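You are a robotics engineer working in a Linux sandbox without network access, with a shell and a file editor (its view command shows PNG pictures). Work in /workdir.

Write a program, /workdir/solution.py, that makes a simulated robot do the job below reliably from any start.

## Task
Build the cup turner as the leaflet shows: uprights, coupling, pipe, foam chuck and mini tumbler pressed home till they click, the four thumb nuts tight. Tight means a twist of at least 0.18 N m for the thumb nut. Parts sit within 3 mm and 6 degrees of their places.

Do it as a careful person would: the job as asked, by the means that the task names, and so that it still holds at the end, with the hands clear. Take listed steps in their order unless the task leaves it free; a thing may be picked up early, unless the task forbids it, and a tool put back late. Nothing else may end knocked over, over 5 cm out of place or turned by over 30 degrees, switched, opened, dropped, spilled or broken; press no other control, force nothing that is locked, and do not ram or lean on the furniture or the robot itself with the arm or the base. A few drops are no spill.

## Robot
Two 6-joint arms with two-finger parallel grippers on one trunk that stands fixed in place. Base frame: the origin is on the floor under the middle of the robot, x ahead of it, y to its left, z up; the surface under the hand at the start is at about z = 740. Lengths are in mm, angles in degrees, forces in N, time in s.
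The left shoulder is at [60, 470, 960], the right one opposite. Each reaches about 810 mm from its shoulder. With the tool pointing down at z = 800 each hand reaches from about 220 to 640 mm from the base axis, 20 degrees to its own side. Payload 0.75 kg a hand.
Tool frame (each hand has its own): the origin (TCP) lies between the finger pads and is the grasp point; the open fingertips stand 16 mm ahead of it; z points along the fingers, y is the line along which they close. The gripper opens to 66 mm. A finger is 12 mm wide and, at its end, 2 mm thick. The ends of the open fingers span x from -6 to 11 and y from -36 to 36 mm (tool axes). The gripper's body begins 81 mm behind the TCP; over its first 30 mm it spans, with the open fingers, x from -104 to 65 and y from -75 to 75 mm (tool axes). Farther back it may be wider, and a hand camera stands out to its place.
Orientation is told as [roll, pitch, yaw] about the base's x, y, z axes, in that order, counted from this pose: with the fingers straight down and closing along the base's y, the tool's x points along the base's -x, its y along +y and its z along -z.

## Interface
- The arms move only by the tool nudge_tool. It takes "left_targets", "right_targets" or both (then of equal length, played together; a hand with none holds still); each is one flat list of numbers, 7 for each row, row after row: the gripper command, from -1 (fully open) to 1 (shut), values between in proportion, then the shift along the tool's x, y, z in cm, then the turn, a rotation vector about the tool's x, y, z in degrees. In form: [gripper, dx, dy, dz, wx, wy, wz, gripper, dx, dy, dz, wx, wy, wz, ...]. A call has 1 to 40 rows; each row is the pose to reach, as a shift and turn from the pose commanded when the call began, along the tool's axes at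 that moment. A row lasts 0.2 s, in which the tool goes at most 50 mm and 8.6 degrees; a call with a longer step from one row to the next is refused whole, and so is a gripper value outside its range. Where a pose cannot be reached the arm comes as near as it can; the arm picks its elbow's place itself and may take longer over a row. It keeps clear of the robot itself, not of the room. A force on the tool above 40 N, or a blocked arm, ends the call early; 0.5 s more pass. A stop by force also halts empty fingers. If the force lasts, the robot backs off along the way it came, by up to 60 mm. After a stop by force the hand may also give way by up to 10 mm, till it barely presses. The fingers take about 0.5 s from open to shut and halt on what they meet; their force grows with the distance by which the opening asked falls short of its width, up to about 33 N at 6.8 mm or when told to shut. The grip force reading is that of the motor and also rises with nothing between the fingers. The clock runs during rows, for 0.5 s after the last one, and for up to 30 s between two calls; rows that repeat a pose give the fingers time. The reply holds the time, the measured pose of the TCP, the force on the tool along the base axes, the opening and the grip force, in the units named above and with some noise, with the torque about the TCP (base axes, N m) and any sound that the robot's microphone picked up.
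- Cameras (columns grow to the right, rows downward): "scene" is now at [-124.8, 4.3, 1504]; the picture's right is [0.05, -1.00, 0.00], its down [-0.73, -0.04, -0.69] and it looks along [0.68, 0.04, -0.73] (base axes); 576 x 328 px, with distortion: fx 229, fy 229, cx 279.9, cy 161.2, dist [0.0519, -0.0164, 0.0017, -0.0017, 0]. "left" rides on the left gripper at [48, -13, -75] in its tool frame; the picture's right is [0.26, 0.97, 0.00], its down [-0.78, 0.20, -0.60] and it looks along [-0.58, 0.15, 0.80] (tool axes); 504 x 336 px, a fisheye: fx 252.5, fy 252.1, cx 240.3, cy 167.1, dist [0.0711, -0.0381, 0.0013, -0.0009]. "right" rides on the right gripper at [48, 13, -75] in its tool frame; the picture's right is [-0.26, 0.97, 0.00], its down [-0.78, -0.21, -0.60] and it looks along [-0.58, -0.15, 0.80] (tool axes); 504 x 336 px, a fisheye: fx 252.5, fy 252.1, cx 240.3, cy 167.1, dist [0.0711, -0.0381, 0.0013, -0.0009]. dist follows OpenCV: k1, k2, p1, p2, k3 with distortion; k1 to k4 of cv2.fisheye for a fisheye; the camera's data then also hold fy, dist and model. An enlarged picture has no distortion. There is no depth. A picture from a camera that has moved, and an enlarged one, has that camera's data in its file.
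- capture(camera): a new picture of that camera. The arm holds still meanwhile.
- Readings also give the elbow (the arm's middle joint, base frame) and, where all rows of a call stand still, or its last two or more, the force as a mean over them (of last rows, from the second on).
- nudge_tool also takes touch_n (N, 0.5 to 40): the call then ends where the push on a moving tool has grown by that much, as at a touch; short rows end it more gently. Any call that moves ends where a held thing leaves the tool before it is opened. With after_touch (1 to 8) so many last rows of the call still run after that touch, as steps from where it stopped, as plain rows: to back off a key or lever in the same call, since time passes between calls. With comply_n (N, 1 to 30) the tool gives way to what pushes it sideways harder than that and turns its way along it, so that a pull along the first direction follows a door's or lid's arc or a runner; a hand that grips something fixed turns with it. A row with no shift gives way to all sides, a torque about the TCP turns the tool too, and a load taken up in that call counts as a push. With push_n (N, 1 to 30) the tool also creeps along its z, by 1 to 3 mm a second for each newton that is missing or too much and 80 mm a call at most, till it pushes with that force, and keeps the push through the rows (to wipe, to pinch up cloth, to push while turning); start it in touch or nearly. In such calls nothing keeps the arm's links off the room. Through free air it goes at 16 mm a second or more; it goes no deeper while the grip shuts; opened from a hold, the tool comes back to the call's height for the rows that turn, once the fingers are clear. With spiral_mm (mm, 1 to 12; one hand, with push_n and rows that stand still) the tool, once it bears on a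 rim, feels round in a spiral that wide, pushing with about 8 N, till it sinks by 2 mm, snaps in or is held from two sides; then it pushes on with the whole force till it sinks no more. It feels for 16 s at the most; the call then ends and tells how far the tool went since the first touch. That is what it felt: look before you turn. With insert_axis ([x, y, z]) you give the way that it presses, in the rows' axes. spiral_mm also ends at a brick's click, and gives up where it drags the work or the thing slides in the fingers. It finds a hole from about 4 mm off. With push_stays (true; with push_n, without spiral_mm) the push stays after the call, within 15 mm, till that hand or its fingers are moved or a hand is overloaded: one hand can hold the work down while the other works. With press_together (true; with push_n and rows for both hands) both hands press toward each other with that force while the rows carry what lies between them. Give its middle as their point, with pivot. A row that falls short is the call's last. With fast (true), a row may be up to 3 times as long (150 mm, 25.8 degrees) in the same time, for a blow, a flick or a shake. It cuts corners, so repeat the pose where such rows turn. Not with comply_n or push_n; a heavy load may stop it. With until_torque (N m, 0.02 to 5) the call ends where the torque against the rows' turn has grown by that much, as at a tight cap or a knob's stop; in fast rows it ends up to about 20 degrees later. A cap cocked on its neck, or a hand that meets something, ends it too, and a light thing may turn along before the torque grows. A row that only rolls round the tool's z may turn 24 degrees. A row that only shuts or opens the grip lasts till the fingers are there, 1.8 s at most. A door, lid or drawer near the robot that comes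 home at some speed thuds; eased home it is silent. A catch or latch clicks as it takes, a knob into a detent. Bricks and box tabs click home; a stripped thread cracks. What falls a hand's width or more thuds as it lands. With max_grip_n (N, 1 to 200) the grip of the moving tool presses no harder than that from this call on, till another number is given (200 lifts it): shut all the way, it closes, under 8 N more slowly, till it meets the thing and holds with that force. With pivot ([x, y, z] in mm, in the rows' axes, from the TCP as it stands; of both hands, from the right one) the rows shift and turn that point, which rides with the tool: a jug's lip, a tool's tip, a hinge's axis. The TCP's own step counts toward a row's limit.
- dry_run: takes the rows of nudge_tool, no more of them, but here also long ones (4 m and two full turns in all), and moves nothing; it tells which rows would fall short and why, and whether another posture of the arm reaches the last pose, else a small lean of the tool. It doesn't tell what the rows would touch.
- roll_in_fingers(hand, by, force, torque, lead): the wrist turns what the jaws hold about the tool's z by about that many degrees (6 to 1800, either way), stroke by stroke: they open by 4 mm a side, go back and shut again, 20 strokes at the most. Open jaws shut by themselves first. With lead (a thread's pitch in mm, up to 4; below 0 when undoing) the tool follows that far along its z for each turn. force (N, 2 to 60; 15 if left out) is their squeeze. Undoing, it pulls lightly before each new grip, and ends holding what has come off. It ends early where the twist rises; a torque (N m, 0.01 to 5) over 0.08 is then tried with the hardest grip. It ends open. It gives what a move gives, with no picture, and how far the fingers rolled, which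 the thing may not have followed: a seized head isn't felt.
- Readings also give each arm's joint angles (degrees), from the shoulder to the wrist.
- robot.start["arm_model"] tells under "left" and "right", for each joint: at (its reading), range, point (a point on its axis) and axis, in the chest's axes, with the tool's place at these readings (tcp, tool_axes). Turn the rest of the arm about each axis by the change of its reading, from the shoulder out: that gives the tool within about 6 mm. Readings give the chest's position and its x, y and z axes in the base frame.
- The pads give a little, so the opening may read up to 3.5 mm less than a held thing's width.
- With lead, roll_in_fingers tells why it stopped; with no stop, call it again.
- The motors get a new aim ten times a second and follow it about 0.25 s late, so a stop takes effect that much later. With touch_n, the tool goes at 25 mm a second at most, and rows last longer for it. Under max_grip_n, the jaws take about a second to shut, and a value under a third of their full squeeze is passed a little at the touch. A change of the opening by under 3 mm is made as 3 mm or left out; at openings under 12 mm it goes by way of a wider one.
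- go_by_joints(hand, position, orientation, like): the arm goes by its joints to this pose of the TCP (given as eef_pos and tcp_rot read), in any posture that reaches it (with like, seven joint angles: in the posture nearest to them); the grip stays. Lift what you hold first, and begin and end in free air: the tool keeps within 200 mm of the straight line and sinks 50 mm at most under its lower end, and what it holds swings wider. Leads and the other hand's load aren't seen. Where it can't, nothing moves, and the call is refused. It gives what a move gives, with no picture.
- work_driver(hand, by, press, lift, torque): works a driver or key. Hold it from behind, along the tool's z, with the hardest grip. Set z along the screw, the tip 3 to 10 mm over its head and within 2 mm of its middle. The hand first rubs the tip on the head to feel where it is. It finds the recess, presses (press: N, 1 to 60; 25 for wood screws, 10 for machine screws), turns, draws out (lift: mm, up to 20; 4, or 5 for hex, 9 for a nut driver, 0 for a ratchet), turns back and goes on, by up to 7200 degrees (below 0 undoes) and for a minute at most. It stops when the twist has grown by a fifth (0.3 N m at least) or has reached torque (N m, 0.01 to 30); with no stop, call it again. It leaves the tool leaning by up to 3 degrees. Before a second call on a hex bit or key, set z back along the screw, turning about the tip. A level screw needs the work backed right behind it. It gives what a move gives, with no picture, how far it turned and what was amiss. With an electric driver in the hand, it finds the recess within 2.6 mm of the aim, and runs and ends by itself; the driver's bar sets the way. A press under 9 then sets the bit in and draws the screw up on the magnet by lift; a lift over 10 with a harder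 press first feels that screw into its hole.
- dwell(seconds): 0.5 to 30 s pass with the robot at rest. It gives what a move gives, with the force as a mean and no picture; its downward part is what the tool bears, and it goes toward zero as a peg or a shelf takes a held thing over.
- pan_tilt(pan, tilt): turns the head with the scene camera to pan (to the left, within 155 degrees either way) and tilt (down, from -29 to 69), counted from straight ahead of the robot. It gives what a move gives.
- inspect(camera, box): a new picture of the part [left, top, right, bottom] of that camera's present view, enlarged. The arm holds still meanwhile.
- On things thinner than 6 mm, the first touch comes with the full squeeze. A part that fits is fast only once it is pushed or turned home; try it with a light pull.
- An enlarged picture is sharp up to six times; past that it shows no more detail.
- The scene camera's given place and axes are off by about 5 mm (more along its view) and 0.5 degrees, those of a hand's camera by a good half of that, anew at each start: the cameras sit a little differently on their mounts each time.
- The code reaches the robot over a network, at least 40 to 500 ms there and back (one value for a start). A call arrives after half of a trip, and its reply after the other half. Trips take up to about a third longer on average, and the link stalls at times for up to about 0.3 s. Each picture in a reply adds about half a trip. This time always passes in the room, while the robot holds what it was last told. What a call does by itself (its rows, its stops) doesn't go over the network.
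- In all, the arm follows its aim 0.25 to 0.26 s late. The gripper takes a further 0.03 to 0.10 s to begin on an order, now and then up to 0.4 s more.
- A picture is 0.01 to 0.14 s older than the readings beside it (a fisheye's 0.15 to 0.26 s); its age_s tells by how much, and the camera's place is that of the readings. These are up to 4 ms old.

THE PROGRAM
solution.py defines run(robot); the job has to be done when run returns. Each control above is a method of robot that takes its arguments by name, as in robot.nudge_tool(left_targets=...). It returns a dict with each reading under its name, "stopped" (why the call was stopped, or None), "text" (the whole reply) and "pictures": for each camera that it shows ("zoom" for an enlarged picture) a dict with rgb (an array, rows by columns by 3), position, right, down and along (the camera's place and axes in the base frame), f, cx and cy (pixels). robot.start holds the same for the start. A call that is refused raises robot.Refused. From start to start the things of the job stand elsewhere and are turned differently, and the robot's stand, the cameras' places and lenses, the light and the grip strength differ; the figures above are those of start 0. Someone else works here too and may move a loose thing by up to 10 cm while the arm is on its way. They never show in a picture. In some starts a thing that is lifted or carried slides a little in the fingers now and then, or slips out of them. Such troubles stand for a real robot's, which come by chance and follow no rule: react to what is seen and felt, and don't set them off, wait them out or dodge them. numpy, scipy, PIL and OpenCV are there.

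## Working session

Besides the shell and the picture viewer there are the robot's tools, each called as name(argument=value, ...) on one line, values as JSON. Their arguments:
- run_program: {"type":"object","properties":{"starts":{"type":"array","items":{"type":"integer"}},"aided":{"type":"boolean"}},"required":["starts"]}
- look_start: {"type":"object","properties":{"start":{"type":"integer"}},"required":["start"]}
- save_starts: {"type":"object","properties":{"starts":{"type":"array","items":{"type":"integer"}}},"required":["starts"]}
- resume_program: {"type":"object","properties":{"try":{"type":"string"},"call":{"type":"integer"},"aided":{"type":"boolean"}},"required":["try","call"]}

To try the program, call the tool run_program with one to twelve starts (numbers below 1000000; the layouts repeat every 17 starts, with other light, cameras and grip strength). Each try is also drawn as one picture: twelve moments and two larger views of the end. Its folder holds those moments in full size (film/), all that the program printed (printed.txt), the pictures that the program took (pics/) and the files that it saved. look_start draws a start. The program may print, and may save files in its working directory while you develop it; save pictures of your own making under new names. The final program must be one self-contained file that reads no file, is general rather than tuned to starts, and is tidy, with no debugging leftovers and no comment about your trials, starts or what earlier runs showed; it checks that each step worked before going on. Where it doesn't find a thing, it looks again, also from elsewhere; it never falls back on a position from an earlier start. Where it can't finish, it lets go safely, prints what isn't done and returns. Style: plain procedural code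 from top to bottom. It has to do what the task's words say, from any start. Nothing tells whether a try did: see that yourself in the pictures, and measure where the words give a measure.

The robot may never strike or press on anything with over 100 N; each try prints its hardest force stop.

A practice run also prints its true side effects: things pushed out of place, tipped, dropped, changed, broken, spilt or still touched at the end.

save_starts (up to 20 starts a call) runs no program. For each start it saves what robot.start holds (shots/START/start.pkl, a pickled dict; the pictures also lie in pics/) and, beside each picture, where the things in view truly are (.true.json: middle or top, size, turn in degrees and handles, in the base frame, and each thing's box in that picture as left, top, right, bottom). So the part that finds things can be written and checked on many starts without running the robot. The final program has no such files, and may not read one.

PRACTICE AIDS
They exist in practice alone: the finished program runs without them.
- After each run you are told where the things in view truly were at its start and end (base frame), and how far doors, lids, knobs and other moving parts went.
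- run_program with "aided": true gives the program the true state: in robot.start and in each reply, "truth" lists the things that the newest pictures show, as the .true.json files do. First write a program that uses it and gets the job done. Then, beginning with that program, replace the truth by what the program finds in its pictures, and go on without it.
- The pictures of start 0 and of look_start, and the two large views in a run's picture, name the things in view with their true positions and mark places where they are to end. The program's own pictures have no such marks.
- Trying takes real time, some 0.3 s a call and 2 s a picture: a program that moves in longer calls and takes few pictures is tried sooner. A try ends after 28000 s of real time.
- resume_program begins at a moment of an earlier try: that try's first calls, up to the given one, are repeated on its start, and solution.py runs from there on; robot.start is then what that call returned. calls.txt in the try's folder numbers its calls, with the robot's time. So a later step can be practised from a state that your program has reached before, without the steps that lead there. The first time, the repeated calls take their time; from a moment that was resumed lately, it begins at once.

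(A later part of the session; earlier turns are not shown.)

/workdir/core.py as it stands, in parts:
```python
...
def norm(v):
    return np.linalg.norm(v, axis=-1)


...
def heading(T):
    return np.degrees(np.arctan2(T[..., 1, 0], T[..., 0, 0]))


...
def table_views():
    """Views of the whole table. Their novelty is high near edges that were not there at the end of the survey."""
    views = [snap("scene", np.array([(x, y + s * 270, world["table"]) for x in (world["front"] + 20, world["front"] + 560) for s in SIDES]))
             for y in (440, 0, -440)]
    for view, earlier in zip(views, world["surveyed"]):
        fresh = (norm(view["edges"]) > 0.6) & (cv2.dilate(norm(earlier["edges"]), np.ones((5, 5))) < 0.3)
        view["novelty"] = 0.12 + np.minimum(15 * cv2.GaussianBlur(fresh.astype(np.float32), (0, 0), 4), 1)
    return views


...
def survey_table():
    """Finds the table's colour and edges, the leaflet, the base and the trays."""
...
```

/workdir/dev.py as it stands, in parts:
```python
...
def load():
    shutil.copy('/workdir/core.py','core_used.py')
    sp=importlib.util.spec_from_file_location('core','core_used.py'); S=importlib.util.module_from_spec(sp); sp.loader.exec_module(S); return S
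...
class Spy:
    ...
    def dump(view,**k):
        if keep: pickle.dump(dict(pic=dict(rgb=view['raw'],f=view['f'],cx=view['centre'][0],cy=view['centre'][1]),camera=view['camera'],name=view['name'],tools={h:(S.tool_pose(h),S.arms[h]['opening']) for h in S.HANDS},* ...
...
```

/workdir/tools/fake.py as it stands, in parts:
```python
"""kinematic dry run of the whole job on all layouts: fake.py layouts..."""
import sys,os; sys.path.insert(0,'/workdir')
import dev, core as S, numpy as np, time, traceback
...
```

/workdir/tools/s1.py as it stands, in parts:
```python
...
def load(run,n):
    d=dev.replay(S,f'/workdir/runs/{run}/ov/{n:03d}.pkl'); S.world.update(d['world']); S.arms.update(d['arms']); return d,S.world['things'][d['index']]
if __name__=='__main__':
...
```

View /tmp/m.jpg

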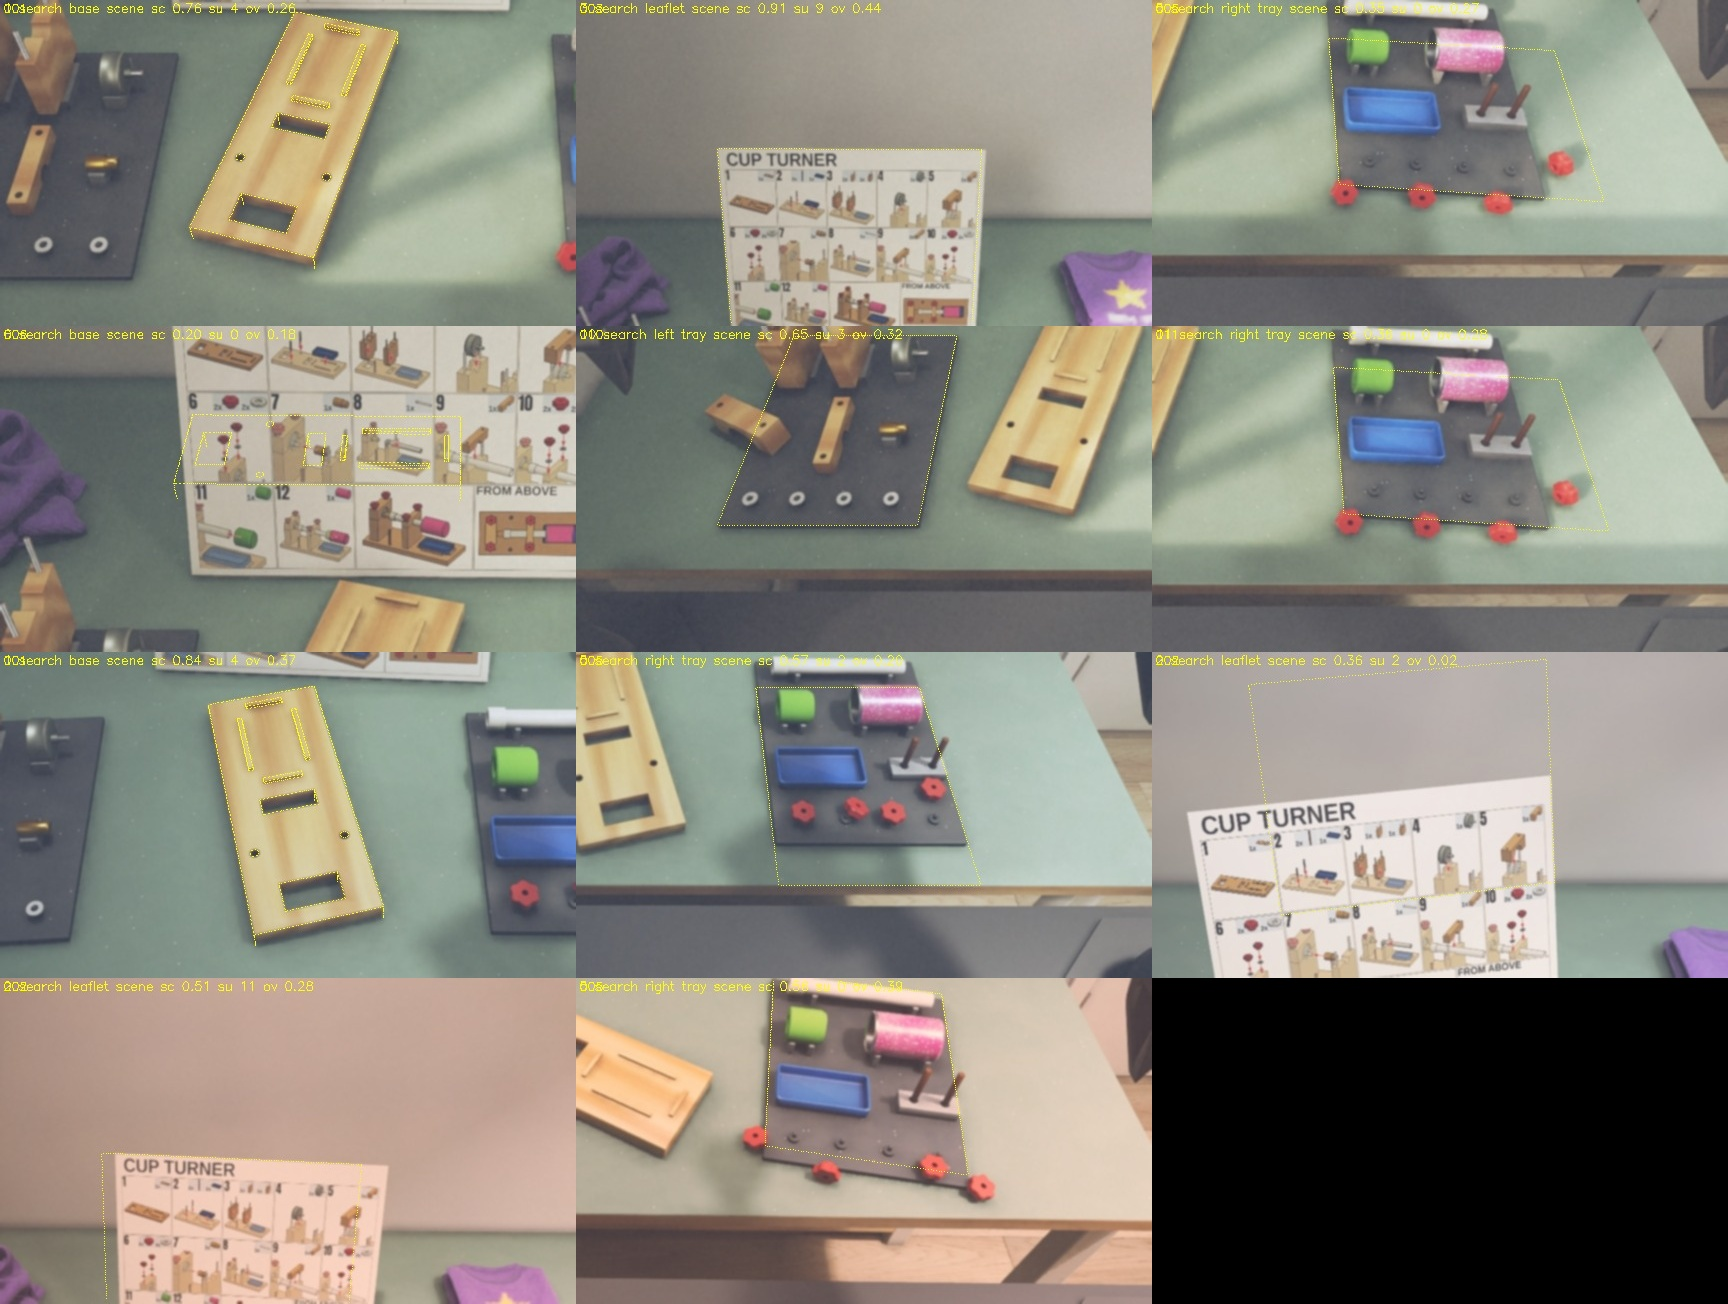

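```bash
cd /workdir; cat > /tmp/sh.py <<'E'
"""offline survey_table on mosaics of saved scene zooms"""
import sys,os,glob,pickle,json,time; sys.path.insert(0,'/workdir'); import dev,numpy as np,cv2
os.chdir('/tmp'); S=dev.load()
F,W,H=900.,2400,1400; C=np.array([1200.,700])
def mosaic(run):
    fn='/tmp/mos_'+os.path.basename(run)+'.pkl'
    if os.path.exists(fn): return pickle.load(open(fn,'rb'))
    w=pickle.load(open(run+'/state_0.pkl','rb'))[0]; ds=[]
    L=open(run+'/log.txt').read().split('SAVED')[0]
    import re
    for n in re.findall(r'#(\d+) [^\n]* scene sc',L):
        p=f'{run}/ov/{int(n):03d}.pkl'
        if os.path.exists(p): ds.append(pickle.load(open(p,'rb')))
    pics=[dict(rgb=v['raw'],f=v['f'],cx=v['centre'][0],cy=v['centre'][1]) for v in w['surveyed']]+[d['pic'] for d in ds]
    M=np.zeros((H,W,3),np.float32); A=np.zeros((H,W,1),np.float32)
    for p in sorted(pics,key=lambda p:p['f']):
        if p['f']>1300: continue
        s=F/p['f']; T=np.array([[s,0,C[0]-s*p['cx']],[0,s,C[1]-s*p['cy']]]); h,ww=p['rgb'].shape[:2]
        m=np.zeros((h,ww),np.float32); m[8:-8,8:-8]=1; m=cv2.warpAffine(cv2.blur(m,(15,15)),T,(W,H))[...,None]
        M=M*(1-m)+m*cv2.warpAffine(p['rgb'].astype(np.float32),T,(W,H),flags=cv2.INTER_CUBIC); A=A*(1-m)+m
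    for sg in (10,30,100):
        sm=lambda x:cv2.resize(cv2.GaussianBlur(cv2.resize(x,(W//8,H//8),interpolation=cv2.INTER_AREA),(0,0),sg/8),(W,H)).reshape(H,W,-1)
        a=sm(A); k=np.clip(a*5,0,1); M=M+(1-A)*k*sm(M)/(a+1e-6); A=A+(1-A)*k
    out=np.clip(M,0,255).astype(np.uint8),ds[0]['camera'],{h:{k:v for k,v in p.items()} for h,p in w['lenses'].items()},ds[0]['arms'],{t['kind']:t['pose'] for t in w['things'][:4]}
    pickle.dump(out,open(fn,'wb')); return out
class R:
    def inspect(s,camera,box):
        L=S.world['lenses']['scene']; z=576/(box[2]-box[0]); f=L['f']*z; cx,cy=(L['cx']-box[0])*z,(L['cy']-box[1])*z; k=f/F
        src=cv2.GaussianBlur(s.M,(0,0),0.3/k) if k<0.7 else s.M
        im=cv2.warpAffine(src,np.array([[k,0,cx-k*C[0]],[0,k,cy-k*C[1]]]),(576,326),flags=cv2.INTER_CUBIC,borderMode=cv2.BORDER_REPLICATE)
        return dict(text='',pictures=dict(zoom=dict(rgb=im,f=f,cx=cx,cy=cy)))
se=S.search; log=[]
def search(v,th,*a):
    f=se(v,th,*a); log.append((th['kind'],f['score'],f.get('overlap',0))); return f
S.search=search
for run in sorted(sum([glob.glob('/workdir/runs/'+p) for p in sys.argv[1:]],[])):
    if not os.path.exists(run+'/state_0.pkl'): continue
    r=R(); r.M,cam,lenses,arms,ref=mosaic(run); log.clear(); t0=time.time()
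    S.world.clear(); S.world.update(robot=r,lenses=lenses,table=740.,front=200.,wall=700.,things=[],surveyed=[],unfound=[],clicks=0,pops=0,scene=cam); S.arms.update(arms)
    try: S.survey_table()
    except S.Setback as e: print('   SETBACK',e)
    out=[]
    for t in S.world['things']:
        l=[x for x in log if x[0]==t['kind']]; b=max(l,key=lambda x:x[1]+.4*x[2]) if l else (0,0,0)
        out.append('%s n%d %.2f/%.2f'%(t['kind'][:5],len(l),b[1],b[2])+('' if t['pose'] is None else ' e%.0f'%S.norm(t['pose'][:2,3]-ref[t['kind']][:2,3])+(' @%.0f,%.0f'%(t['pose'][0,3]-S.world['front'],S.heading(t['pose'])) if t['kind']=='leaflet' else '')))
    print(run[14:].replace('start',''),' | '.join(out),'%.0fs'%(time.time()-t0),flush=True)
E
python - <<'E'
import pickle
for n in (1,7): 
    d=pickle.load(open(f'/workdir/runs/048_start60/ov/{n:03d}.pkl','rb')); print(d['world']['table shade'],d['world']['front'],d['pic']['rgb'].mean((0,1)),d['pic']['f'],d['pic']['cx'])
E
python /tmp/sh.py '048_*'
```

```text
{'scene': array([-0.11983895, -0.14556241,  4.874859  ], dtype=float32)} 242.0 [113.16624595 114.75715746  95.8400115 ] 863.0 379.6
{'scene': array([-0.12633061, -0.13794017,  4.7043505 ], dtype=float32)} 260.0 [108.15698492 109.1150147   91.93081118] 835.2 381.9
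048_103 base n1 0.77/0.67 e3 | leafl n1 0.98/0.44 e0 @437,-6 | left  n1 0.64/0.57 e9 | right n1 0.84/0.43 e2 7s
048_107 base n1 0.84/0.56 e15 | leafl n1 0.89/0.57 e15 @447,11 | left  n1 0.70/0.59 e11 | right n1 0.59/0.43 e6 4s
048_109 base n1 0.80/0.39 e13 | leafl n3 0.85/0.35 e1 @438,-5 | left  n1 0.81/0.44 e15 | right n1 0.55/0.33 e13 9s
048_114 base n1 0.81/0.49 e9 | leafl n3 0.52/0.29 e1 @460,-5 | left  n1 0.61/0.53 e14 | right n1 0.55/0.35 e22 9s
048_129 base n1 0.77/0.33 e12 | leafl n2 0.97/0.28 e0 @435,0 | left  n1 0.74/0.50 e14 | right n1 0.48/0.20 e12 8s
048_131 base n1 0.83/0.47 e12 | leafl n1 0.97/0.52 e0 @422,-4 | left  n1 0.65/0.60 e17 | right n1 0.49/0.37 e56 7s
048_133 base n1 0.80/0.58 e12 | leafl n1 0.98/0.53 e0 @381,-2 | left  n1 0.75/0.75 e8 | right n1 0.69/0.44 e16 6s
048_138 base n1 0.81/0.27 e6 | leafl n2 0.97/0.24 e0 @422,-4 | left  n1 0.68/0.28 e7 | right n1 0.68/0.23 e52 5s
048_150 base n1 0.80/0.59 e4 | leafl n1 0.96/0.53 e0 @384,-3 | left  n1 0.72/0.73 e2 | right n1 0.64/0.44 e6 4s
048_152 base n1 0.85/0.40 e2 | leafl n1 0.34/0.01 e0 @760,12 | left  n1 0.70/0.46 e8 | right n1 0.71/0.44 e9 4s
048_165 base n1 0.85/0.52 e12 | leafl n2 0.99/0.36 e0 @420,-4 | left  n1 0.67/0.54 e8 | right n1 0.52/0.33 e15 5s
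048_60 base n2 0.62/0.14 e13 | leafl n3 0.43/0.07 e1 @452,-0 | left  n1 0.64/0.35 e11 | right n1 0.46/0.27 e54 9s
```

```bash
cd /workdir; ls; wc -l src/*.py; cat src/g_look.py
```

```text
__pycache__
build.sh
core.py
core0.py
dev.py
lib0.py
pics
runs
shots
solution.py
src
start0
tools
   112 src/a_head.py
   155 src/b_solids.py
   126 src/c_parts.py
   140 src/d_vision.py
   223 src/e_arms.py
   150 src/f_paths.py
   271 src/g_look.py
   167 src/h_survey.py
   206 src/i_grips.py
   215 src/j_handle.py
   118 src/k_base.py
   301 src/l_fit.py
   107 src/m_run.py
  2291 total


# ---------------------------------------------------------------- finding things

# Colours against the table's: log red / green, log blue / green and log brightness, as middle and spread.
WOOD, PLAIN = ((0.28, -0.23, -0.2), (0.13, 0.13, 0.5)), (0.11, 0.06)
COLOURS = {
    "leaflet": ((*PLAIN, 0.3), (0.06, 0.06, 0.15)), "base": ((0.2, -0.15, 0.12), (0.1, 0.13, 0.3)),
    "left tray": ((0.09, 0.11, -0.56), (0.06, 0.09, 0.28)), "right tray": ((0.1, 0.1, -0.42), (0.06, 0.08, 0.28)),
    "motor upright": WOOD, "pipe upright": WOOD, "motor clamp": WOOD, "pipe clamp": WOOD,
    "cord peg": ((0.33, 0.03, -0.75), (0.14, 0.09, 0.35)), "drip pan": ((-0.26, 0.55, -0.4), (0.17, 0.2, 0.5)),
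    "motor": ((0.07, 0, -0.45), (0.07, 0.07, 0.42)), "washer": ((*PLAIN, 0.1), (0.05, 0.05, 0.3)),
    "thumb nut": ((0.85, 0.08, -0.4), (0.33, 0.16, 0.5)), "coupling": ((0.33, -0.35, -0.55), (0.13, 0.22, 0.4)),
    "pipe": ((*PLAIN, 0.2), (0.05, 0.05, 0.25)), "foam chuck": ((-0.22, -0.68, -0.3), (0.17, 0.25, 0.5)),
    "tumbler": ((0.5, 0.31, -0.1), (0.26, 0.16, 0.45)), "table": ((0, 0, -0.1), (0.05, 0.06, 0.4)),
}


NO_FIT = dict(score=0.0, surprise=0.0)


def shades(rgb):
    level = np.log(rgb + 8)
    return np.stack([level[..., 0] - level[..., 1], level[..., 2] - level[..., 1], level.mean(-1)], -1)


def likeness(view, kind):
    """How much each pixel has the colour of a kind of thing. Each time that one was not found, more colours will do."""
    middle, spread = COLOURS[kind] * np.array([[1], [1 + 0.3 * min(world["unfound"].count(kind), 3)]])
    return np.exp(-0.5 * norm((shades(view["rgb"]) - world["table shade"][view["name"]] - middle) / spread) ** 3 / 1.7).astype(np.float32)


def snap(camera, points):
    """A view of the part of a camera's picture that holds the points."""
    lens = world["lenses"][camera]
    eye = world["scene"] if camera == "scene" else tool_pose(camera) @ arms[camera]["mount"]
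    local = apply(inverse(eye), points)
    angle = np.radians(np.minimum(angle_between(local, Z), 60))[:, None]
    pixels = unit(local[:, :2]) * lens["f"] * (np.tan(angle) if camera == "scene" else angle * (1 + 0.05 * angle ** 2))
    size = np.array(lens["rgb"].shape[1::-1])
    low, high = (np.clip(corner + [lens["cx"], lens["cy"]], 0, size) for corner in (pixels.min(0), pixels.max(0)))
    shape = size / size[1] if camera == "scene" else np.ones(2)
    half = shape * np.clip(((high - low) / shape).max() / 2 + 3, size[1] / 11, size[1] / 2)
    centre = np.clip((low + high) / 2, half, size - half)
    reply = listen(world["robot"].inspect(camera=camera, box=[int(v) for v in np.r_[centre - half, centre + half]]))
    return dict(prepare(reply["pictures"]["zoom"], eye), name=camera)


def around(point, radius):
    return point + radius * np.r_[np.eye(3), -np.eye(3)]


def outline_of(model, T, slack):
    return np.vstack([around(point, slack) for point in apply(T, model["corners"])])


def aimed_at(view, *targets):
    """The view with what may stand between the camera and its targets: the grippers and the other things."""
    covers = []
    for hand in HANDS:
        if hand == view["name"] or in_view(view, PALM, tool_pose(hand)) or in_view(view, FINGERS[0], tool_pose(hand)):
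            covers += [(fingers(arms[hand]["opening"]), tool_pose(hand), 0.8)] + [(PALM, tool_pose(hand), 3)] * (hand != view["name"])
    for thing in world["things"]:
        if thing["pose"] is not None and not any(thing is target for target in targets) and in_view(view, MODELS[thing["kind"]], thing["pose"]):
            covers.append((MODELS[thing["kind"]], thing["pose"], -0.9))
    return dict(view, covers=covers)


def in_view(view, model, T):
    pixels = project(view, apply(T, model["corners"]))
    return np.all(pixels.max(0) > 0) and np.all(pixels.min(0) < view["size"])


def shade_around(view, thing):
    """The table's shades in a ring round a thing."""
    ring = apply(thing["pose"], np.c_[arc((0, 0), 1, 0, 357, 120) * (MODELS[thing["kind"]]["high"][:2] * 1.2 + 30), np.zeros(120)])
    for model, place, _ in aimed_at(view)["covers"]:
        ring = ring[~hidden_by(model, place, ring, view["camera"][:3, 3], 2)]
    pixels = project(view, ring)
    column, row = pixels[in_picture(view, pixels)].astype(int).T
    return shades(view["rgb"][row, column])


def silhouette(view, model, T):
    mask, points = np.zeros(view["size"][::-1], np.uint8), apply(T, model["hull"])
    pixels = np.clip(project(view, points), -3000, 3000)[apply(inverse(view["camera"]), points)[:, 2] > 20]
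    return cv2.fillConvexPoly(mask, cv2.convexHull(np.round(pixels).astype(np.int32)), 1) if len(pixels) else mask


def reach_of(doubt):
    """How far off a thing may be."""
    return 2.5 * np.sqrt(np.linalg.eigvalsh(doubt[:3, :3])[-1])


def fit_near(views, model, T, doubt):
    """The best fit of a model that is within its doubt of pose T."""
    reach, middle, starts = reach_of(doubt), apply(T, model["middle"]), [T]
    for view in views:
        steps = np.random.default_rng(0).multivariate_normal(np.zeros(6), doubt, 12)
        sight = middle - view["camera"][:3, 3]
        steps[:, :3] = np.outer(steps[:, :3] @ unit(sight), unit(sight))
        change = (np.radians(norm(steps[:, 3:])) + norm(steps[:, :3]) / norm(sight)).mean() * model["radius"] * view["f"] / norm(sight)
        tries = [T, *moved(T, middle, np.stack([steps, -steps])[:, :int(change / 1.5)].reshape(-1, 6))] if change > 3 else [T]
        hits = [hit for guess in tries for hit in best_shifts(view, model, guess, reach, blur=2.5)]
        starts += [start for _, start in sorted(hits, key=lambda hit: -hit[0])[:4 // len(views)]]
    best = max((refine(views, model, T, doubt, start) for start in starts), key=merit)
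    return max(best, refine(views, model, T, doubt, best["pose"], (6, 5, 4, 3, 2, 1.3, 1, 1)), key=merit)


def merit(fit):
    return fit["score"] - 0.004 * fit["surprise"] + 0.4 * fit.get("overlap", 0)


def mounted():
    return [thing for thing in world["things"] if "on base" in thing]


def model_of(thing):
    """A thing's model; that of the base takes in all that is on it."""
    if thing["kind"] != "base":
        return MODELS[thing["kind"]]
    return group([(MODELS["base"], np.eye(4))] + [(MODELS[part["kind"]], part["on base"]) for part in mounted()])


def put(thing, T):
    """Notes where a thing is, or with None that this is not known."""
    thing["pose"] = T
    for part in mounted() if thing["kind"] == "base" else []:
        part["pose"] = None if T is None else T @ part["on base"]


def rest_orientations(kind, step, rests):
    """The ways a kind of thing can lie, at headings some degrees apart."""
    found = []
    for up in rests:
        turns = SYMMETRY.get(kind, 1) if up[:2] == (0, 0) else 1
        headings = np.arange(-30, 31, step) if kind == "leaflet" else np.arange(0, 360 / turns, step) if turns < ROUND else [0]
        found += [turn(Z, a) @ aligning(np.array(up, float), Z) for a in headings]
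    return found


def let_down(kind, T, way):
    """Pose T, slid along a way till the thing lies on top of the build, or on the base, a tray or the table."""
    model = MODELS[kind]
    supports = [thing for thing in standing_things() if kind not in ("base", "leaflet", *TRAYS)]
    foot = np.r_[apply(T, model["middle"])[:2], apply(T, model["hull"])[:, 2].min()]
    offsets = np.outer(world["table"] + np.arange(150, -0.1, -0.5) - foot[2], way / way[2])
    build = [thing for thing in supports if "on base" in thing]
    met = offsets[gaps(foot + offsets, 0, build, 2, False) < 0]
    if len(met) and gaps(apply(T, SKINS[kind]) + met[0] + 1.5 * Z, 0, build, 2, False).min() > 0:
        return shift(met[0]) @ T
    grounds = [thing for thing in supports if thing["kind"] in ("base", *TRAYS)]
    touching = gaps(apply(T, SKINS[kind]) + offsets[-61:, None], 0, grounds, 2, False).min(1) < 0.1
    return shift(offsets[touching.argmax() - 61 if touching.any() else -1]) @ T


def with_colour(fit, view, model, tint):
    """A fit, also judged by how well its outline parts the tinted pixels from the rest."""
    inside = silhouette(view, model.get("coloured", model), fit["pose"])
    rim = cv2.dilate(inside, np.ones((2 * int(0.1 * np.sqrt(inside.sum())) + 3,) * 2)) - inside
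    within, without = ((tint * mask).sum() / (mask.sum() + 1) for mask in (inside, rim))
    return dict(fit, score=fit["score"] * min(1, 0.5 + 1.5 * within), overlap=within - without)


def search(view, thing, spot, reach, *fits):
    """The best fit of a thing lying in any way near a spot, or of the fits given. The best is also tried end for end."""
    kind, model, view, tint = thing["kind"], model_of(thing), aimed_at(view, thing), unexplained(view, thing)
    per_mm = view["f"] / apply(inverse(view["camera"]), spot)[2]
    tinted = dict(view, edges=view["edges"] * cv2.dilate(tint, np.ones((7, 7)))[..., None], blurred={}, covers=())
    step, blur = np.clip(600 / model["radius"], 5, 15), max(2, round(0.035 * model["radius"] * per_mm))
    hits, fits = [], [with_colour(fit, view, model, tint) for fit in fits]
    for R in rest_orientations(kind, step, RESTS[kind] + LEANS.get(kind, [])):
        T = let_down(kind, shift(spot) @ R @ shift(-MODELS[kind]["middle"]), unit(spot - view["camera"][:3, 3]))
        hits += best_shifts(tinted, model, T, reach, 1, blur)
    tilt = np.clip(400 / model["radius"] - 2, 0.3, 12)
    starts = [T for _, T in sorted(hits, key=lambda hit: -hit[0])[:12]]
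    for _ in range(2):
        for T in starts:
            T = let_down(kind, T, unit(apply(T, MODELS[kind]["middle"]) - view["camera"][:3, 3]))
            fit = refine([view], model, T, doubt_of((8, 8, 3), (tilt, tilt, step)), None, (7, 5, 4, 3, 2, 1.5, 1, 1))
            fits.append(with_colour(fit, view, model, tint))
        starts = [turn(Z, 180, apply(fit["pose"], MODELS[kind]["middle"])) @ fit["pose"] for fit in sorted(fits, key=merit)[-1:]]
    return max(fits, key=merit, default=NO_FIT)


def unexplained(view, thing):
    """Which pixels have a thing's colour and belong to nothing else of a like colour."""
    tint = likeness(view, thing["kind"])
    for s in SIDES if view["name"] in HANDS else ():
        finger = dict(hull=finger_section(s, 0) + finger_section(s, 72))
        tint *= 1 - silhouette(view, finger, tool_pose(view["name"]) @ shift(0, s * arms[view["name"]]["opening"] / 2, 0))
    for known in standing_things(thing):
        (ours, our_spread), (theirs, their_spread) = COLOURS[thing["kind"]], COLOURS[known["kind"]]
        alike = norm(np.subtract(ours, theirs) / np.add(our_spread, their_spread)) < 1.5
        if known["kind"] not in TRAYS and (alike or "on base" not in known):
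            mask = cv2.dilate(silhouette(view, MODELS[known["kind"]], known["pose"]), np.ones((3, 3)))
            tint[mask > 0] *= 0.5 if known["kind"] == "base" and thing["kind"] not in TRAYS else 0
    return tint


def table_views():
    """Views of the whole table. Their novelty is high near edges that were not there at the end of the survey."""
    views = [snap("scene", np.array([(x, y + s * 270, world["table"]) for x in (world["front"] + 20, world["front"] + 560) for s in SIDES]))
             for y in (440, 0, -440)]
    for view, earlier in zip(views, world["surveyed"]):
        fresh = (norm(view["edges"]) > 0.6) & (cv2.dilate(norm(earlier["edges"]), np.ones((5, 5))) < 0.3)
        view["novelty"] = 0.12 + np.minimum(15 * cv2.GaussianBlur(fresh.astype(np.float32), (0, 0), 4), 1)
    return views


def colour_spots(views, thing):
    """Places on the table where a thing's colour gathers, the likeliest first."""
    model, cell = MODELS[thing["kind"]], 3.0
    grid = np.stack(np.meshgrid(np.arange(world["front"], 1150 if thing["kind"] == "leaflet" else world["front"] + 520, cell), np.arange(-1300, 0, cell) + world["wall"],
                                [world["table"] + (model["middle"][2] if len(RESTS[thing["kind"]]) == 1 else 15)], indexing="ij"), -1)[:, :, 0]
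    tint = np.zeros(grid.shape[:2], np.float32)
    for view in views:
        pixels = project(view, grid)
        tint = np.maximum(tint, sample(unexplained(view, thing) * view.get("novelty", 1), pixels) * in_picture(view, pixels))
    width = 0.4 * model["radius"] / cell
    tint = cv2.GaussianBlur(tint, (0, 0), width) - 0.7 * cv2.GaussianBlur(tint, (0, 0), 3 * width)
    peaks = (tint >= cv2.dilate(tint, np.ones((2 * int(width) + 7,) * 2))) & (tint > 0.25 * tint.max())
    return grid[peaks][np.argsort(-tint[peaks])]


def misses_near(thing, point):
    """How often a thing was not there when a hand came for it near a point."""
    return sum(norm((point - miss)[:2]) < 25 for miss in thing["misses"])


def best_find(thing, views, first=()):
    """The best fit of a thing at some first spots, and at those that have its colour in some views."""
    radius, best = MODELS[thing["kind"]]["radius"], NO_FIT
    for spot in [*first, *colour_spots(views, thing)[:6]]:
        fit = search(snap(views[0]["name"], around(spot, radius + 30)), thing, spot, 0.4 * radius + 15)
        if fit["score"]:
            sight = np.r_[unit(spot - views[0]["camera"][:3, 3]), 0, 0, 0]
            fit["doubt"] = fit["doubt"] + 12 ** 2 * np.outer(sight, sight)
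            fit["surprise"] += 40 * (misses_near(thing, apply(fit["pose"], MODELS[thing["kind"]]["middle"])) // 2)
        best = max(best, fit, key=merit)
        if merit(best) > 0.7:
            break
    return best


def hand_views(point):
    """Views from the free hands: of a point, and then of the rest of the table."""
    for place in [point, *([world["front"] + 170, y, world["table"]] for y in (130, -130, 400, -400))]:
        hand = HANDS[int(place[1] < 0)]
        T, q = viewpoints(hand, place, 330, 50)
        if len(T) and not arms[hand]["held"]:
            travel(hand, T[np.argmin(angle_between((T @ arms[hand]["mount"])[:, :3, 2], -Z) + np.abs(q - joints(hand)).max(1) / 10)], 40)
            yield snap(hand, around(place, 300))
            park(hand)


def find(thing, views, also=(), enough=0.3):
    """Looks over the whole table for a thing; as long as it is in doubt, also in further views."""
    last = thing["pose"]
    put(thing, None)
    best = best_find(thing, views, [] if last is None else [apply(let_down(thing["kind"], last, -Z), MODELS[thing["kind"]]["middle"])])
    for view in also if merit(best) < 0.5 else ():
        best = max(best, best_find(thing, [view]), key=merit)
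        if merit(best) > 0.55:
            break
    if best["score"] < enough:
        put(thing, last)
        world["unfound"].append(thing["kind"])
        raise Lost(f"the {thing['kind']} was not found", thing)
    put(thing, best["pose"])
    thing.update(doubt=best["doubt"] + doubt_of((3, 3, 2), 1), sure=False, lost=False)
```

```bash
cd /workdir; cat src/h_survey.py; cat /tmp/sh.py; cat /tmp/sv.py
```

```text
# ---------------------------------------------------------------- survey and calibration

def new_thing(kind, place=None):
    world["things"].append(dict(kind=kind, pose=place, doubt=doubt_of(8, 3), sure=True, lost=False, misses=[], failed=[], cornered=0))
    return world["things"][-1]


def the(kind):
    return next(thing for thing in world["things"] if thing["kind"] == kind)


def wake(robot):
    """Takes over the robot's data and draws both hands back."""
    pictures = robot.start["pictures"]
    world.update(robot=robot, lenses=pictures, table=740.0, front=200.0, wall=700.0, things=[], surveyed=[], unfound=[], clicks=0, pops=0)
    world["table shade"] = {}
    for hand in HANDS:
        arms[hand] = dict(offsets=np.zeros(6), friction=np.array([0.14, 0.24, 0.42, 0.15, 0.2, 0.2]), grip=-1.0, held=None, gripped=56,
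                          mount=inverse(read_pose(robot.start, hand)) @ camera_pose(pictures[hand]))
    take_readings(robot.start)
    for hand in HANDS:
        forget_aim(hand)
    for hand in HANDS:
        park(hand)
    take_readings(robot.pan_tilt(pan=0, tilt=50))
    world["scene"] = camera_pose(robot.capture(camera="scene")["pictures"]["scene"])


def survey_table():
    """Finds the table's colour and edges, the leaflet, the base and the trays."""
    views = table_views()
    shade = shades(views[1]["rgb"]).reshape(-1, 3)
    world["table shade"] = dict(scene=np.median(shade[shade[:, 0] < np.percentile(shade[:, 0], 35)], 0))
    grid = np.stack(np.meshgrid(np.arange(150, 600, 2.0), np.arange(-200, 200, 4.0), [world["table"]], indexing="ij"), -1)[:, :, 0]
    pixels = project(views[1], grid)
    bare = (sample(likeness(views[1], "table"), pixels) * in_picture(views[1], pixels)).mean(1)
    world["front"] = grid[np.argmax(cv2.blur(bare, (1, 9)) > 0.5 * bare.max()), 0, 0]
    enough = 0.3 if world["unfound"] else 0.42
    find(new_thing("base"), views, (), enough)
    find(new_thing("leaflet"), [snap("scene", around(np.array([800, 100, world["table"] + 100]), 450))])
    trays = [new_thing(kind) for kind in TRAYS]
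    for tray, view in zip(trays, views[::2]):
        find(tray, [view], (), enough)
        if heading(tray["pose"]) > 0:
            tray["pose"] = tray["pose"] @ turn(Z, 180)
    world["wall"] = middle_of(trays[0])[1] + 340


LANDMARKS = ("base", *TRAYS)
SPREADS = np.r_[([0.8] * 3 + [2.5] * 3 + [2.5] * 3 + [0.3] * 3) * 2, [6] * 3, [0.5] * 3, [20, 20, 5] * 3, 1]


def adopt(x, given):
    """Takes x as the errors in what was given: joint readings, cameras' places, landmarks' places and the table's height."""
    for k, hand in enumerate(HANDS):
        arms[hand].update(offsets=x[12 * k:12 * k + 6], mount=given[hand] @ from_vector(x[12 * k + 6:12 * k + 12]))
    world.update(scene=given["scene"] @ from_vector(x[24:30]), table=given["table"] + x[-1])
    for kind, step in zip(LANDMARKS, x[30:39].reshape(3, 3)):
        the(kind)["pose"] = shift(*(given[kind][:2, 3] + step[:2]), world["table"]) @ turn(Z, heading(given[kind]) + step[2])


def expected_pose(sighting):
    """Where the calibration puts what was sighted, in the frame of its view."""
    camera = sighting["view"]["name"]
    tool = None if camera == "scene" else arm_poses(camera, sighting["read"] + arms[camera]["offsets"])[0]
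    eye = world["scene"] if camera == "scene" else tool @ arms[camera]["mount"]
    return sighting["view"]["camera"] @ inverse(eye) @ (tool if sighting["kind"] == "fingers" else the(sighting["kind"])["pose"])


def measure(sighting, doubt):
    expected = expected_pose(sighting)
    fit = fit_near([sighting["view"]], sighting["model"], expected, doubt)
    floor = doubt_of(0.1, 0.1) if sighting["kind"] == "fingers" else doubt_of(0.4, 0.12 if sighting["kind"] == "base" else 0.3)
    evidence = np.linalg.inv(fit["doubt"] + floor) * np.clip((fit["score"] - 0.3) / 0.4, 0.001, 1) ** 3
    sighting.update(pose=fit["pose"], score=fit["score"], weight=np.linalg.cholesky(evidence).T)


def adjust(x, given, sightings):
    """The errors that explain the sightings best; sightings that disagree with the rest count less."""
    def misfits(x):
        adopt(x, given)
        return np.array([s["weight"] @ step_between(s["pose"], expected_pose(s), s["model"]["middle"]) for s in sightings])

    miss = misfits(x)
    rates = np.stack([misfits(x + 0.01 * nudge) - miss for nudge in np.diag(SPREADS)], -1).reshape(-1, len(x)) / 0.01
    for tolerance in (300, 100, 30, 15, 8, 5, 4, 4):
        weight = np.repeat(1 / (1 + (norm(miss) / tolerance) ** 2), 6)
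        x = x - SPREADS * np.linalg.solve(rates.T @ (rates * weight[:, None]) + np.eye(len(x)), rates.T @ (weight * miss.ravel()) + x / SPREADS)
        miss = misfits(x)
    return x


def calibrate():
    """Looks at the fingers, the base and the trays from postures that differ as much as possible, and solves for the errors."""
    given = dict(scene=world["scene"], table=world["table"], **{hand: arms[hand]["mount"] for hand in HANDS},
                 **{kind: the(kind)["pose"] for kind in LANDMARKS})
    models = {kind: group([(MODELS[part], T) for part, T in [(kind, np.eye(4)), *TRAYS.get(kind, ())] if part != "thumb nut"]) for kind in LANDMARKS}
    x, sightings = np.zeros(len(SPREADS)), []
    for kind in LANDMARKS:
        view = snap("scene", outline_of(models[kind], the(kind)["pose"], 10))
        sightings.append(dict(view=view, kind=kind, model=models[kind]))
        measure(sightings[-1], doubt_of(8, 2))
    for hand in HANDS:
        postures, bare = [joints(hand)], []
        for kind, away in (("base", 330), ("base", 280), ("base", 330), ("base", 280), (hand + " tray", 380)):
            T, q = viewpoints(hand, middle_of(the(kind)), away, 70)
            novelty = norm((q[:, None] - postures) * [1, 1, 1, 1, 1, 0.3]).min(1) - 0.12 * np.abs(q - joints(hand)).max(1)
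            travel(hand, T[np.argmax(novelty - 1e3 * (T[:, 2, 3] < world["table"] + 190))], 60)
            postures.append(joints(hand))
            view = snap(hand, around(apply(tool_pose(hand) @ arms[hand]["mount"], 100 * Z), 80))
            sightings += [dict(view=view, read=arms[hand]["read"], kind="fingers", model=fingers(arms[hand]["opening"])),
                          dict(view=aimed_at(view, the(kind)), read=arms[hand]["read"], kind=kind, model=models[kind])]
            measure(sightings[-2], doubt_of(4, 0.4))
            measure(sightings[-1], doubt_of(18, 3.5) if len(postures) < 4 else doubt_of(9, 1.5))
            x = adjust(x, given, sightings)
            bare.append(shade_around(view, the(kind)))
        world["table shade"][hand] = np.median(np.vstack(bare), 0)
        park(hand)
    for sighting in sightings:
        if sighting["kind"] != "fingers":
            measure(sighting, doubt_of(4, 1))
    adjust(x, given, sightings)
    for kind in LANDMARKS:
        the(kind)["doubt"] = doubt_of((1, 1, 0.3), (0.1, 0.1, 0.3))


def survey_parts():
    """Checks each part's place on its tray, and looks over the table for those that are not there."""
    for tray, stock in TRAYS.items():
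        parts = [new_thing(kind, the(tray)["pose"] @ place) for kind, place in stock]
        view = snap("scene", np.vstack([apply(part["pose"], MODELS[part["kind"]]["corners"]) for part in parts + [the(tray)]]))
        for part in parts:
            model = MODELS[part["kind"]]
            fit = fit_near([aimed_at(view, part)], model, part["pose"], doubt_of((2, 2, 0.5), (0.5, 0.5, 2)))
            tint = likeness(view, part["kind"])[silhouette(view, model, fit["pose"]) > 0].mean()
            part.update(pose=fit["pose"], doubt=fit["doubt"] + doubt_of((2, 2, 0.3), (0.5, 0.5, 1)), sure=part["kind"] != "thumb nut",
                        lost=fit["score"] + 0.3 * min(tint, 0.5) < (0.23 if part["kind"] == "coupling" else 0.42))
    find_lost()
    world["surveyed"] = table_views()


def check_tray(tray):
    """Looks whether a tray has moved; what lies on it has moved along."""
    model, before = MODELS[tray["kind"]], tray["pose"]
    view = aimed_at(snap("scene", outline_of(model, before, 20)), tray)
    fit = fit_near([view], model, before, doubt_of((6, 6, 0.3), (0.1, 0.1, 2)))
    if fit["score"] < 0.3:
        fit = search(view, tray, middle_of(tray), 110, fit)
    after = min(level(fit["pose"]) @ symmetries(tray["kind"]), key=lambda T: abs(wrapped(heading(T) - heading(before))))
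    if fit["score"] > 0.3 and norm(step_between(before, after, np.zeros(3)) * [1, 1, 0, 0, 0, 2]) > 4:
        for thing in standing_things(*mounted()):
            if np.all(np.abs(apply(inverse(before), middle_of(thing))[:2]) < model["high"][:2]):
                thing["pose"] = after @ inverse(before) @ thing["pose"]


def find_lost():
    """Looks for the things that are lost, the largest first. Those that aren't found stay lost."""
    lost = sorted((thing for thing in world["things"] if thing["lost"]), key=lambda thing: -MODELS[thing["kind"]]["radius"])
    views = table_views() if lost else []
    for thing in lost:
        thing.pop("way out", None)
        with contextlib.suppress(Lost):
            find(thing, views, hand_views(middle_of(thing)))
        for hand in HANDS:
            park(hand)
"""offline survey_table on mosaics of saved scene zooms"""
import sys,os,glob,pickle,json,time; sys.path.insert(0,'/workdir'); import dev,numpy as np,cv2
os.chdir('/tmp'); S=dev.load()
F,W,H=900.,2400,1400; C=np.array([1200.,700])
def mosaic(run):
    fn='/tmp/mos_'+os.path.basename(run)+'.pkl'
    if os.path.exists(fn): return pickle.load(open(fn,'rb'))
    w=pickle.load(open(run+'/state_0.pkl','rb'))[0]; ds=[]
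    L=open(run+'/log.txt').read().split('SAVED')[0]
    import re
    for n in re.findall(r'#(\d+) [^\n]* scene sc',L):
        p=f'{run}/ov/{int(n):03d}.pkl'
        if os.path.exists(p): ds.append(pickle.load(open(p,'rb')))
    pics=[dict(rgb=v['raw'],f=v['f'],cx=v['centre'][0],cy=v['centre'][1]) for v in w['surveyed']]+[d['pic'] for d in ds]
    M=np.zeros((H,W,3),np.float32); A=np.zeros((H,W,1),np.float32)
    for p in sorted(pics,key=lambda p:p['f']):
        if p['f']>1300: continue
        s=F/p['f']; T=np.array([[s,0,C[0]-s*p['cx']],[0,s,C[1]-s*p['cy']]]); h,ww=p['rgb'].shape[:2]
        m=np.zeros((h,ww),np.float32); m[8:-8,8:-8]=1; m=cv2.warpAffine(cv2.blur(m,(15,15)),T,(W,H))[...,None]
        M=M*(1-m)+m*cv2.warpAffine(p['rgb'].astype(np.float32),T,(W,H),flags=cv2.INTER_CUBIC); A=A*(1-m)+m
    for sg in (10,30,100):
        sm=lambda x:cv2.resize(cv2.GaussianBlur(cv2.resize(x,(W//8,H//8),interpolation=cv2.INTER_AREA),(0,0),sg/8),(W,H)).reshape(H,W,-1)
        a=sm(A); k=np.clip(a*5,0,1); M=M+(1-A)*k*sm(M)/(a+1e-6); A=A+(1-A)*k
    out=np.clip(M,0,255).astype(np.uint8),ds[0]['camera'],{h:{k:v for k,v in p.items()} for h,p in w['lenses'].items()},ds[0]['arms'],{t['kind']:t['pose'] for t in w['things'][:4]}
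    pickle.dump(out,open(fn,'wb')); return out
class R:
    def inspect(s,camera,box):
        L=S.world['lenses']['scene']; z=576/(box[2]-box[0]); f=L['f']*z; cx,cy=(L['cx']-box[0])*z,(L['cy']-box[1])*z; k=f/F
        src=cv2.GaussianBlur(s.M,(0,0),0.3/k) if k<0.7 else s.M
        im=cv2.warpAffine(src,np.array([[k,0,cx-k*C[0]],[0,k,cy-k*C[1]]]),(576,326),flags=cv2.INTER_CUBIC,borderMode=cv2.BORDER_REPLICATE)
        return dict(text='',pictures=dict(zoom=dict(rgb=im,f=f,cx=cx,cy=cy)))
se=S.search; log=[]
def search(v,th,*a):
    f=se(v,th,*a); log.append((th['kind'],f['score'],f.get('overlap',0))); return f
S.search=search
for run in sorted(sum([glob.glob('/workdir/runs/'+p) for p in sys.argv[1:]],[])):
    if not os.path.exists(run+'/state_0.pkl'): continue
    r=R(); r.M,cam,lenses,arms,ref=mosaic(run); log.clear(); t0=time.time()
    S.world.clear(); S.world.update(robot=r,lenses=lenses,table=740.,front=200.,wall=700.,things=[],surveyed=[],unfound=[],clicks=0,pops=0,scene=cam); S.arms.update(arms)
    try: S.survey_table()
    except S.Setback as e: print('   SETBACK',e)
    out=[]
    for t in S.world['things']:
        l=[x for x in log if x[0]==t['kind']]; b=max(l,key=lambda x:x[1]+.4*x[2]) if l else (0,0,0)
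        out.append('%s n%d %.2f/%.2f'%(t['kind'][:5],len(l),b[1],b[2])+('' if t['pose'] is None else ' e%.0f'%S.norm(t['pose'][:2,3]-ref[t['kind']][:2,3])+(' @%.0f,%.0f'%(t['pose'][0,3]-S.world['front'],S.heading(t['pose'])) if t['kind']=='leaflet' else '')))
    print(run[14:].replace('start',''),' | '.join(out),'%.0fs'%(time.time()-t0),flush=True)
import sys,re,glob,json,numpy as np,pickle
sys.path.insert(0,'/workdir'); import core as S
key={'washer':'thick washer','motor':'gear motor','coupling':'brass coupling','pipe':'turner pipe','base':'turner base','tumbler':'mini tumbler'}
for run in sorted(glob.glob(f'/workdir/runs/{sys.argv[1]}_*')):
    s=int(run.split('start')[1]); L=open(run+'/log.txt').read()
    tr=[]
    for k in range(s%17,180,17):
        for f in glob.glob(f'/workdir/shots/{k}/pics/*.true.json'): tr+=json.load(open(f))['things']
    pre=L.split('calibrated')[0]; best={}
    for k,sc,ov in re.findall(r'search (.*) scene sc (\S+) su \S+ ov (\S+)',pre): best.setdefault(k,[]).append(sc+'/'+ov)
    w=pickle.load(open(run+'/state_0.pkl','rb'))[0]; bad=[]
    for t in w['things']:
        c=[x['centre'] for x in tr if x['name']==key.get(t['kind'],t['kind'])]
        if t['lost']: bad.append(t['kind']+' LOST')
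        elif c:
            e=S.norm(np.array(c)-S.middle_of(t)).min()
            if e>5: bad.append('%s %.0f'%(t['kind'],e))
    print(s,{k[:5]:' '.join(v) for k,v in best.items()},'table %.0f front %.0f'%(w['table'],w['front']),bad,'searched',sorted(set(re.findall(r'search (.*?) (?:scene|left|right) sc',L.split('calibrated')[1]))))
```

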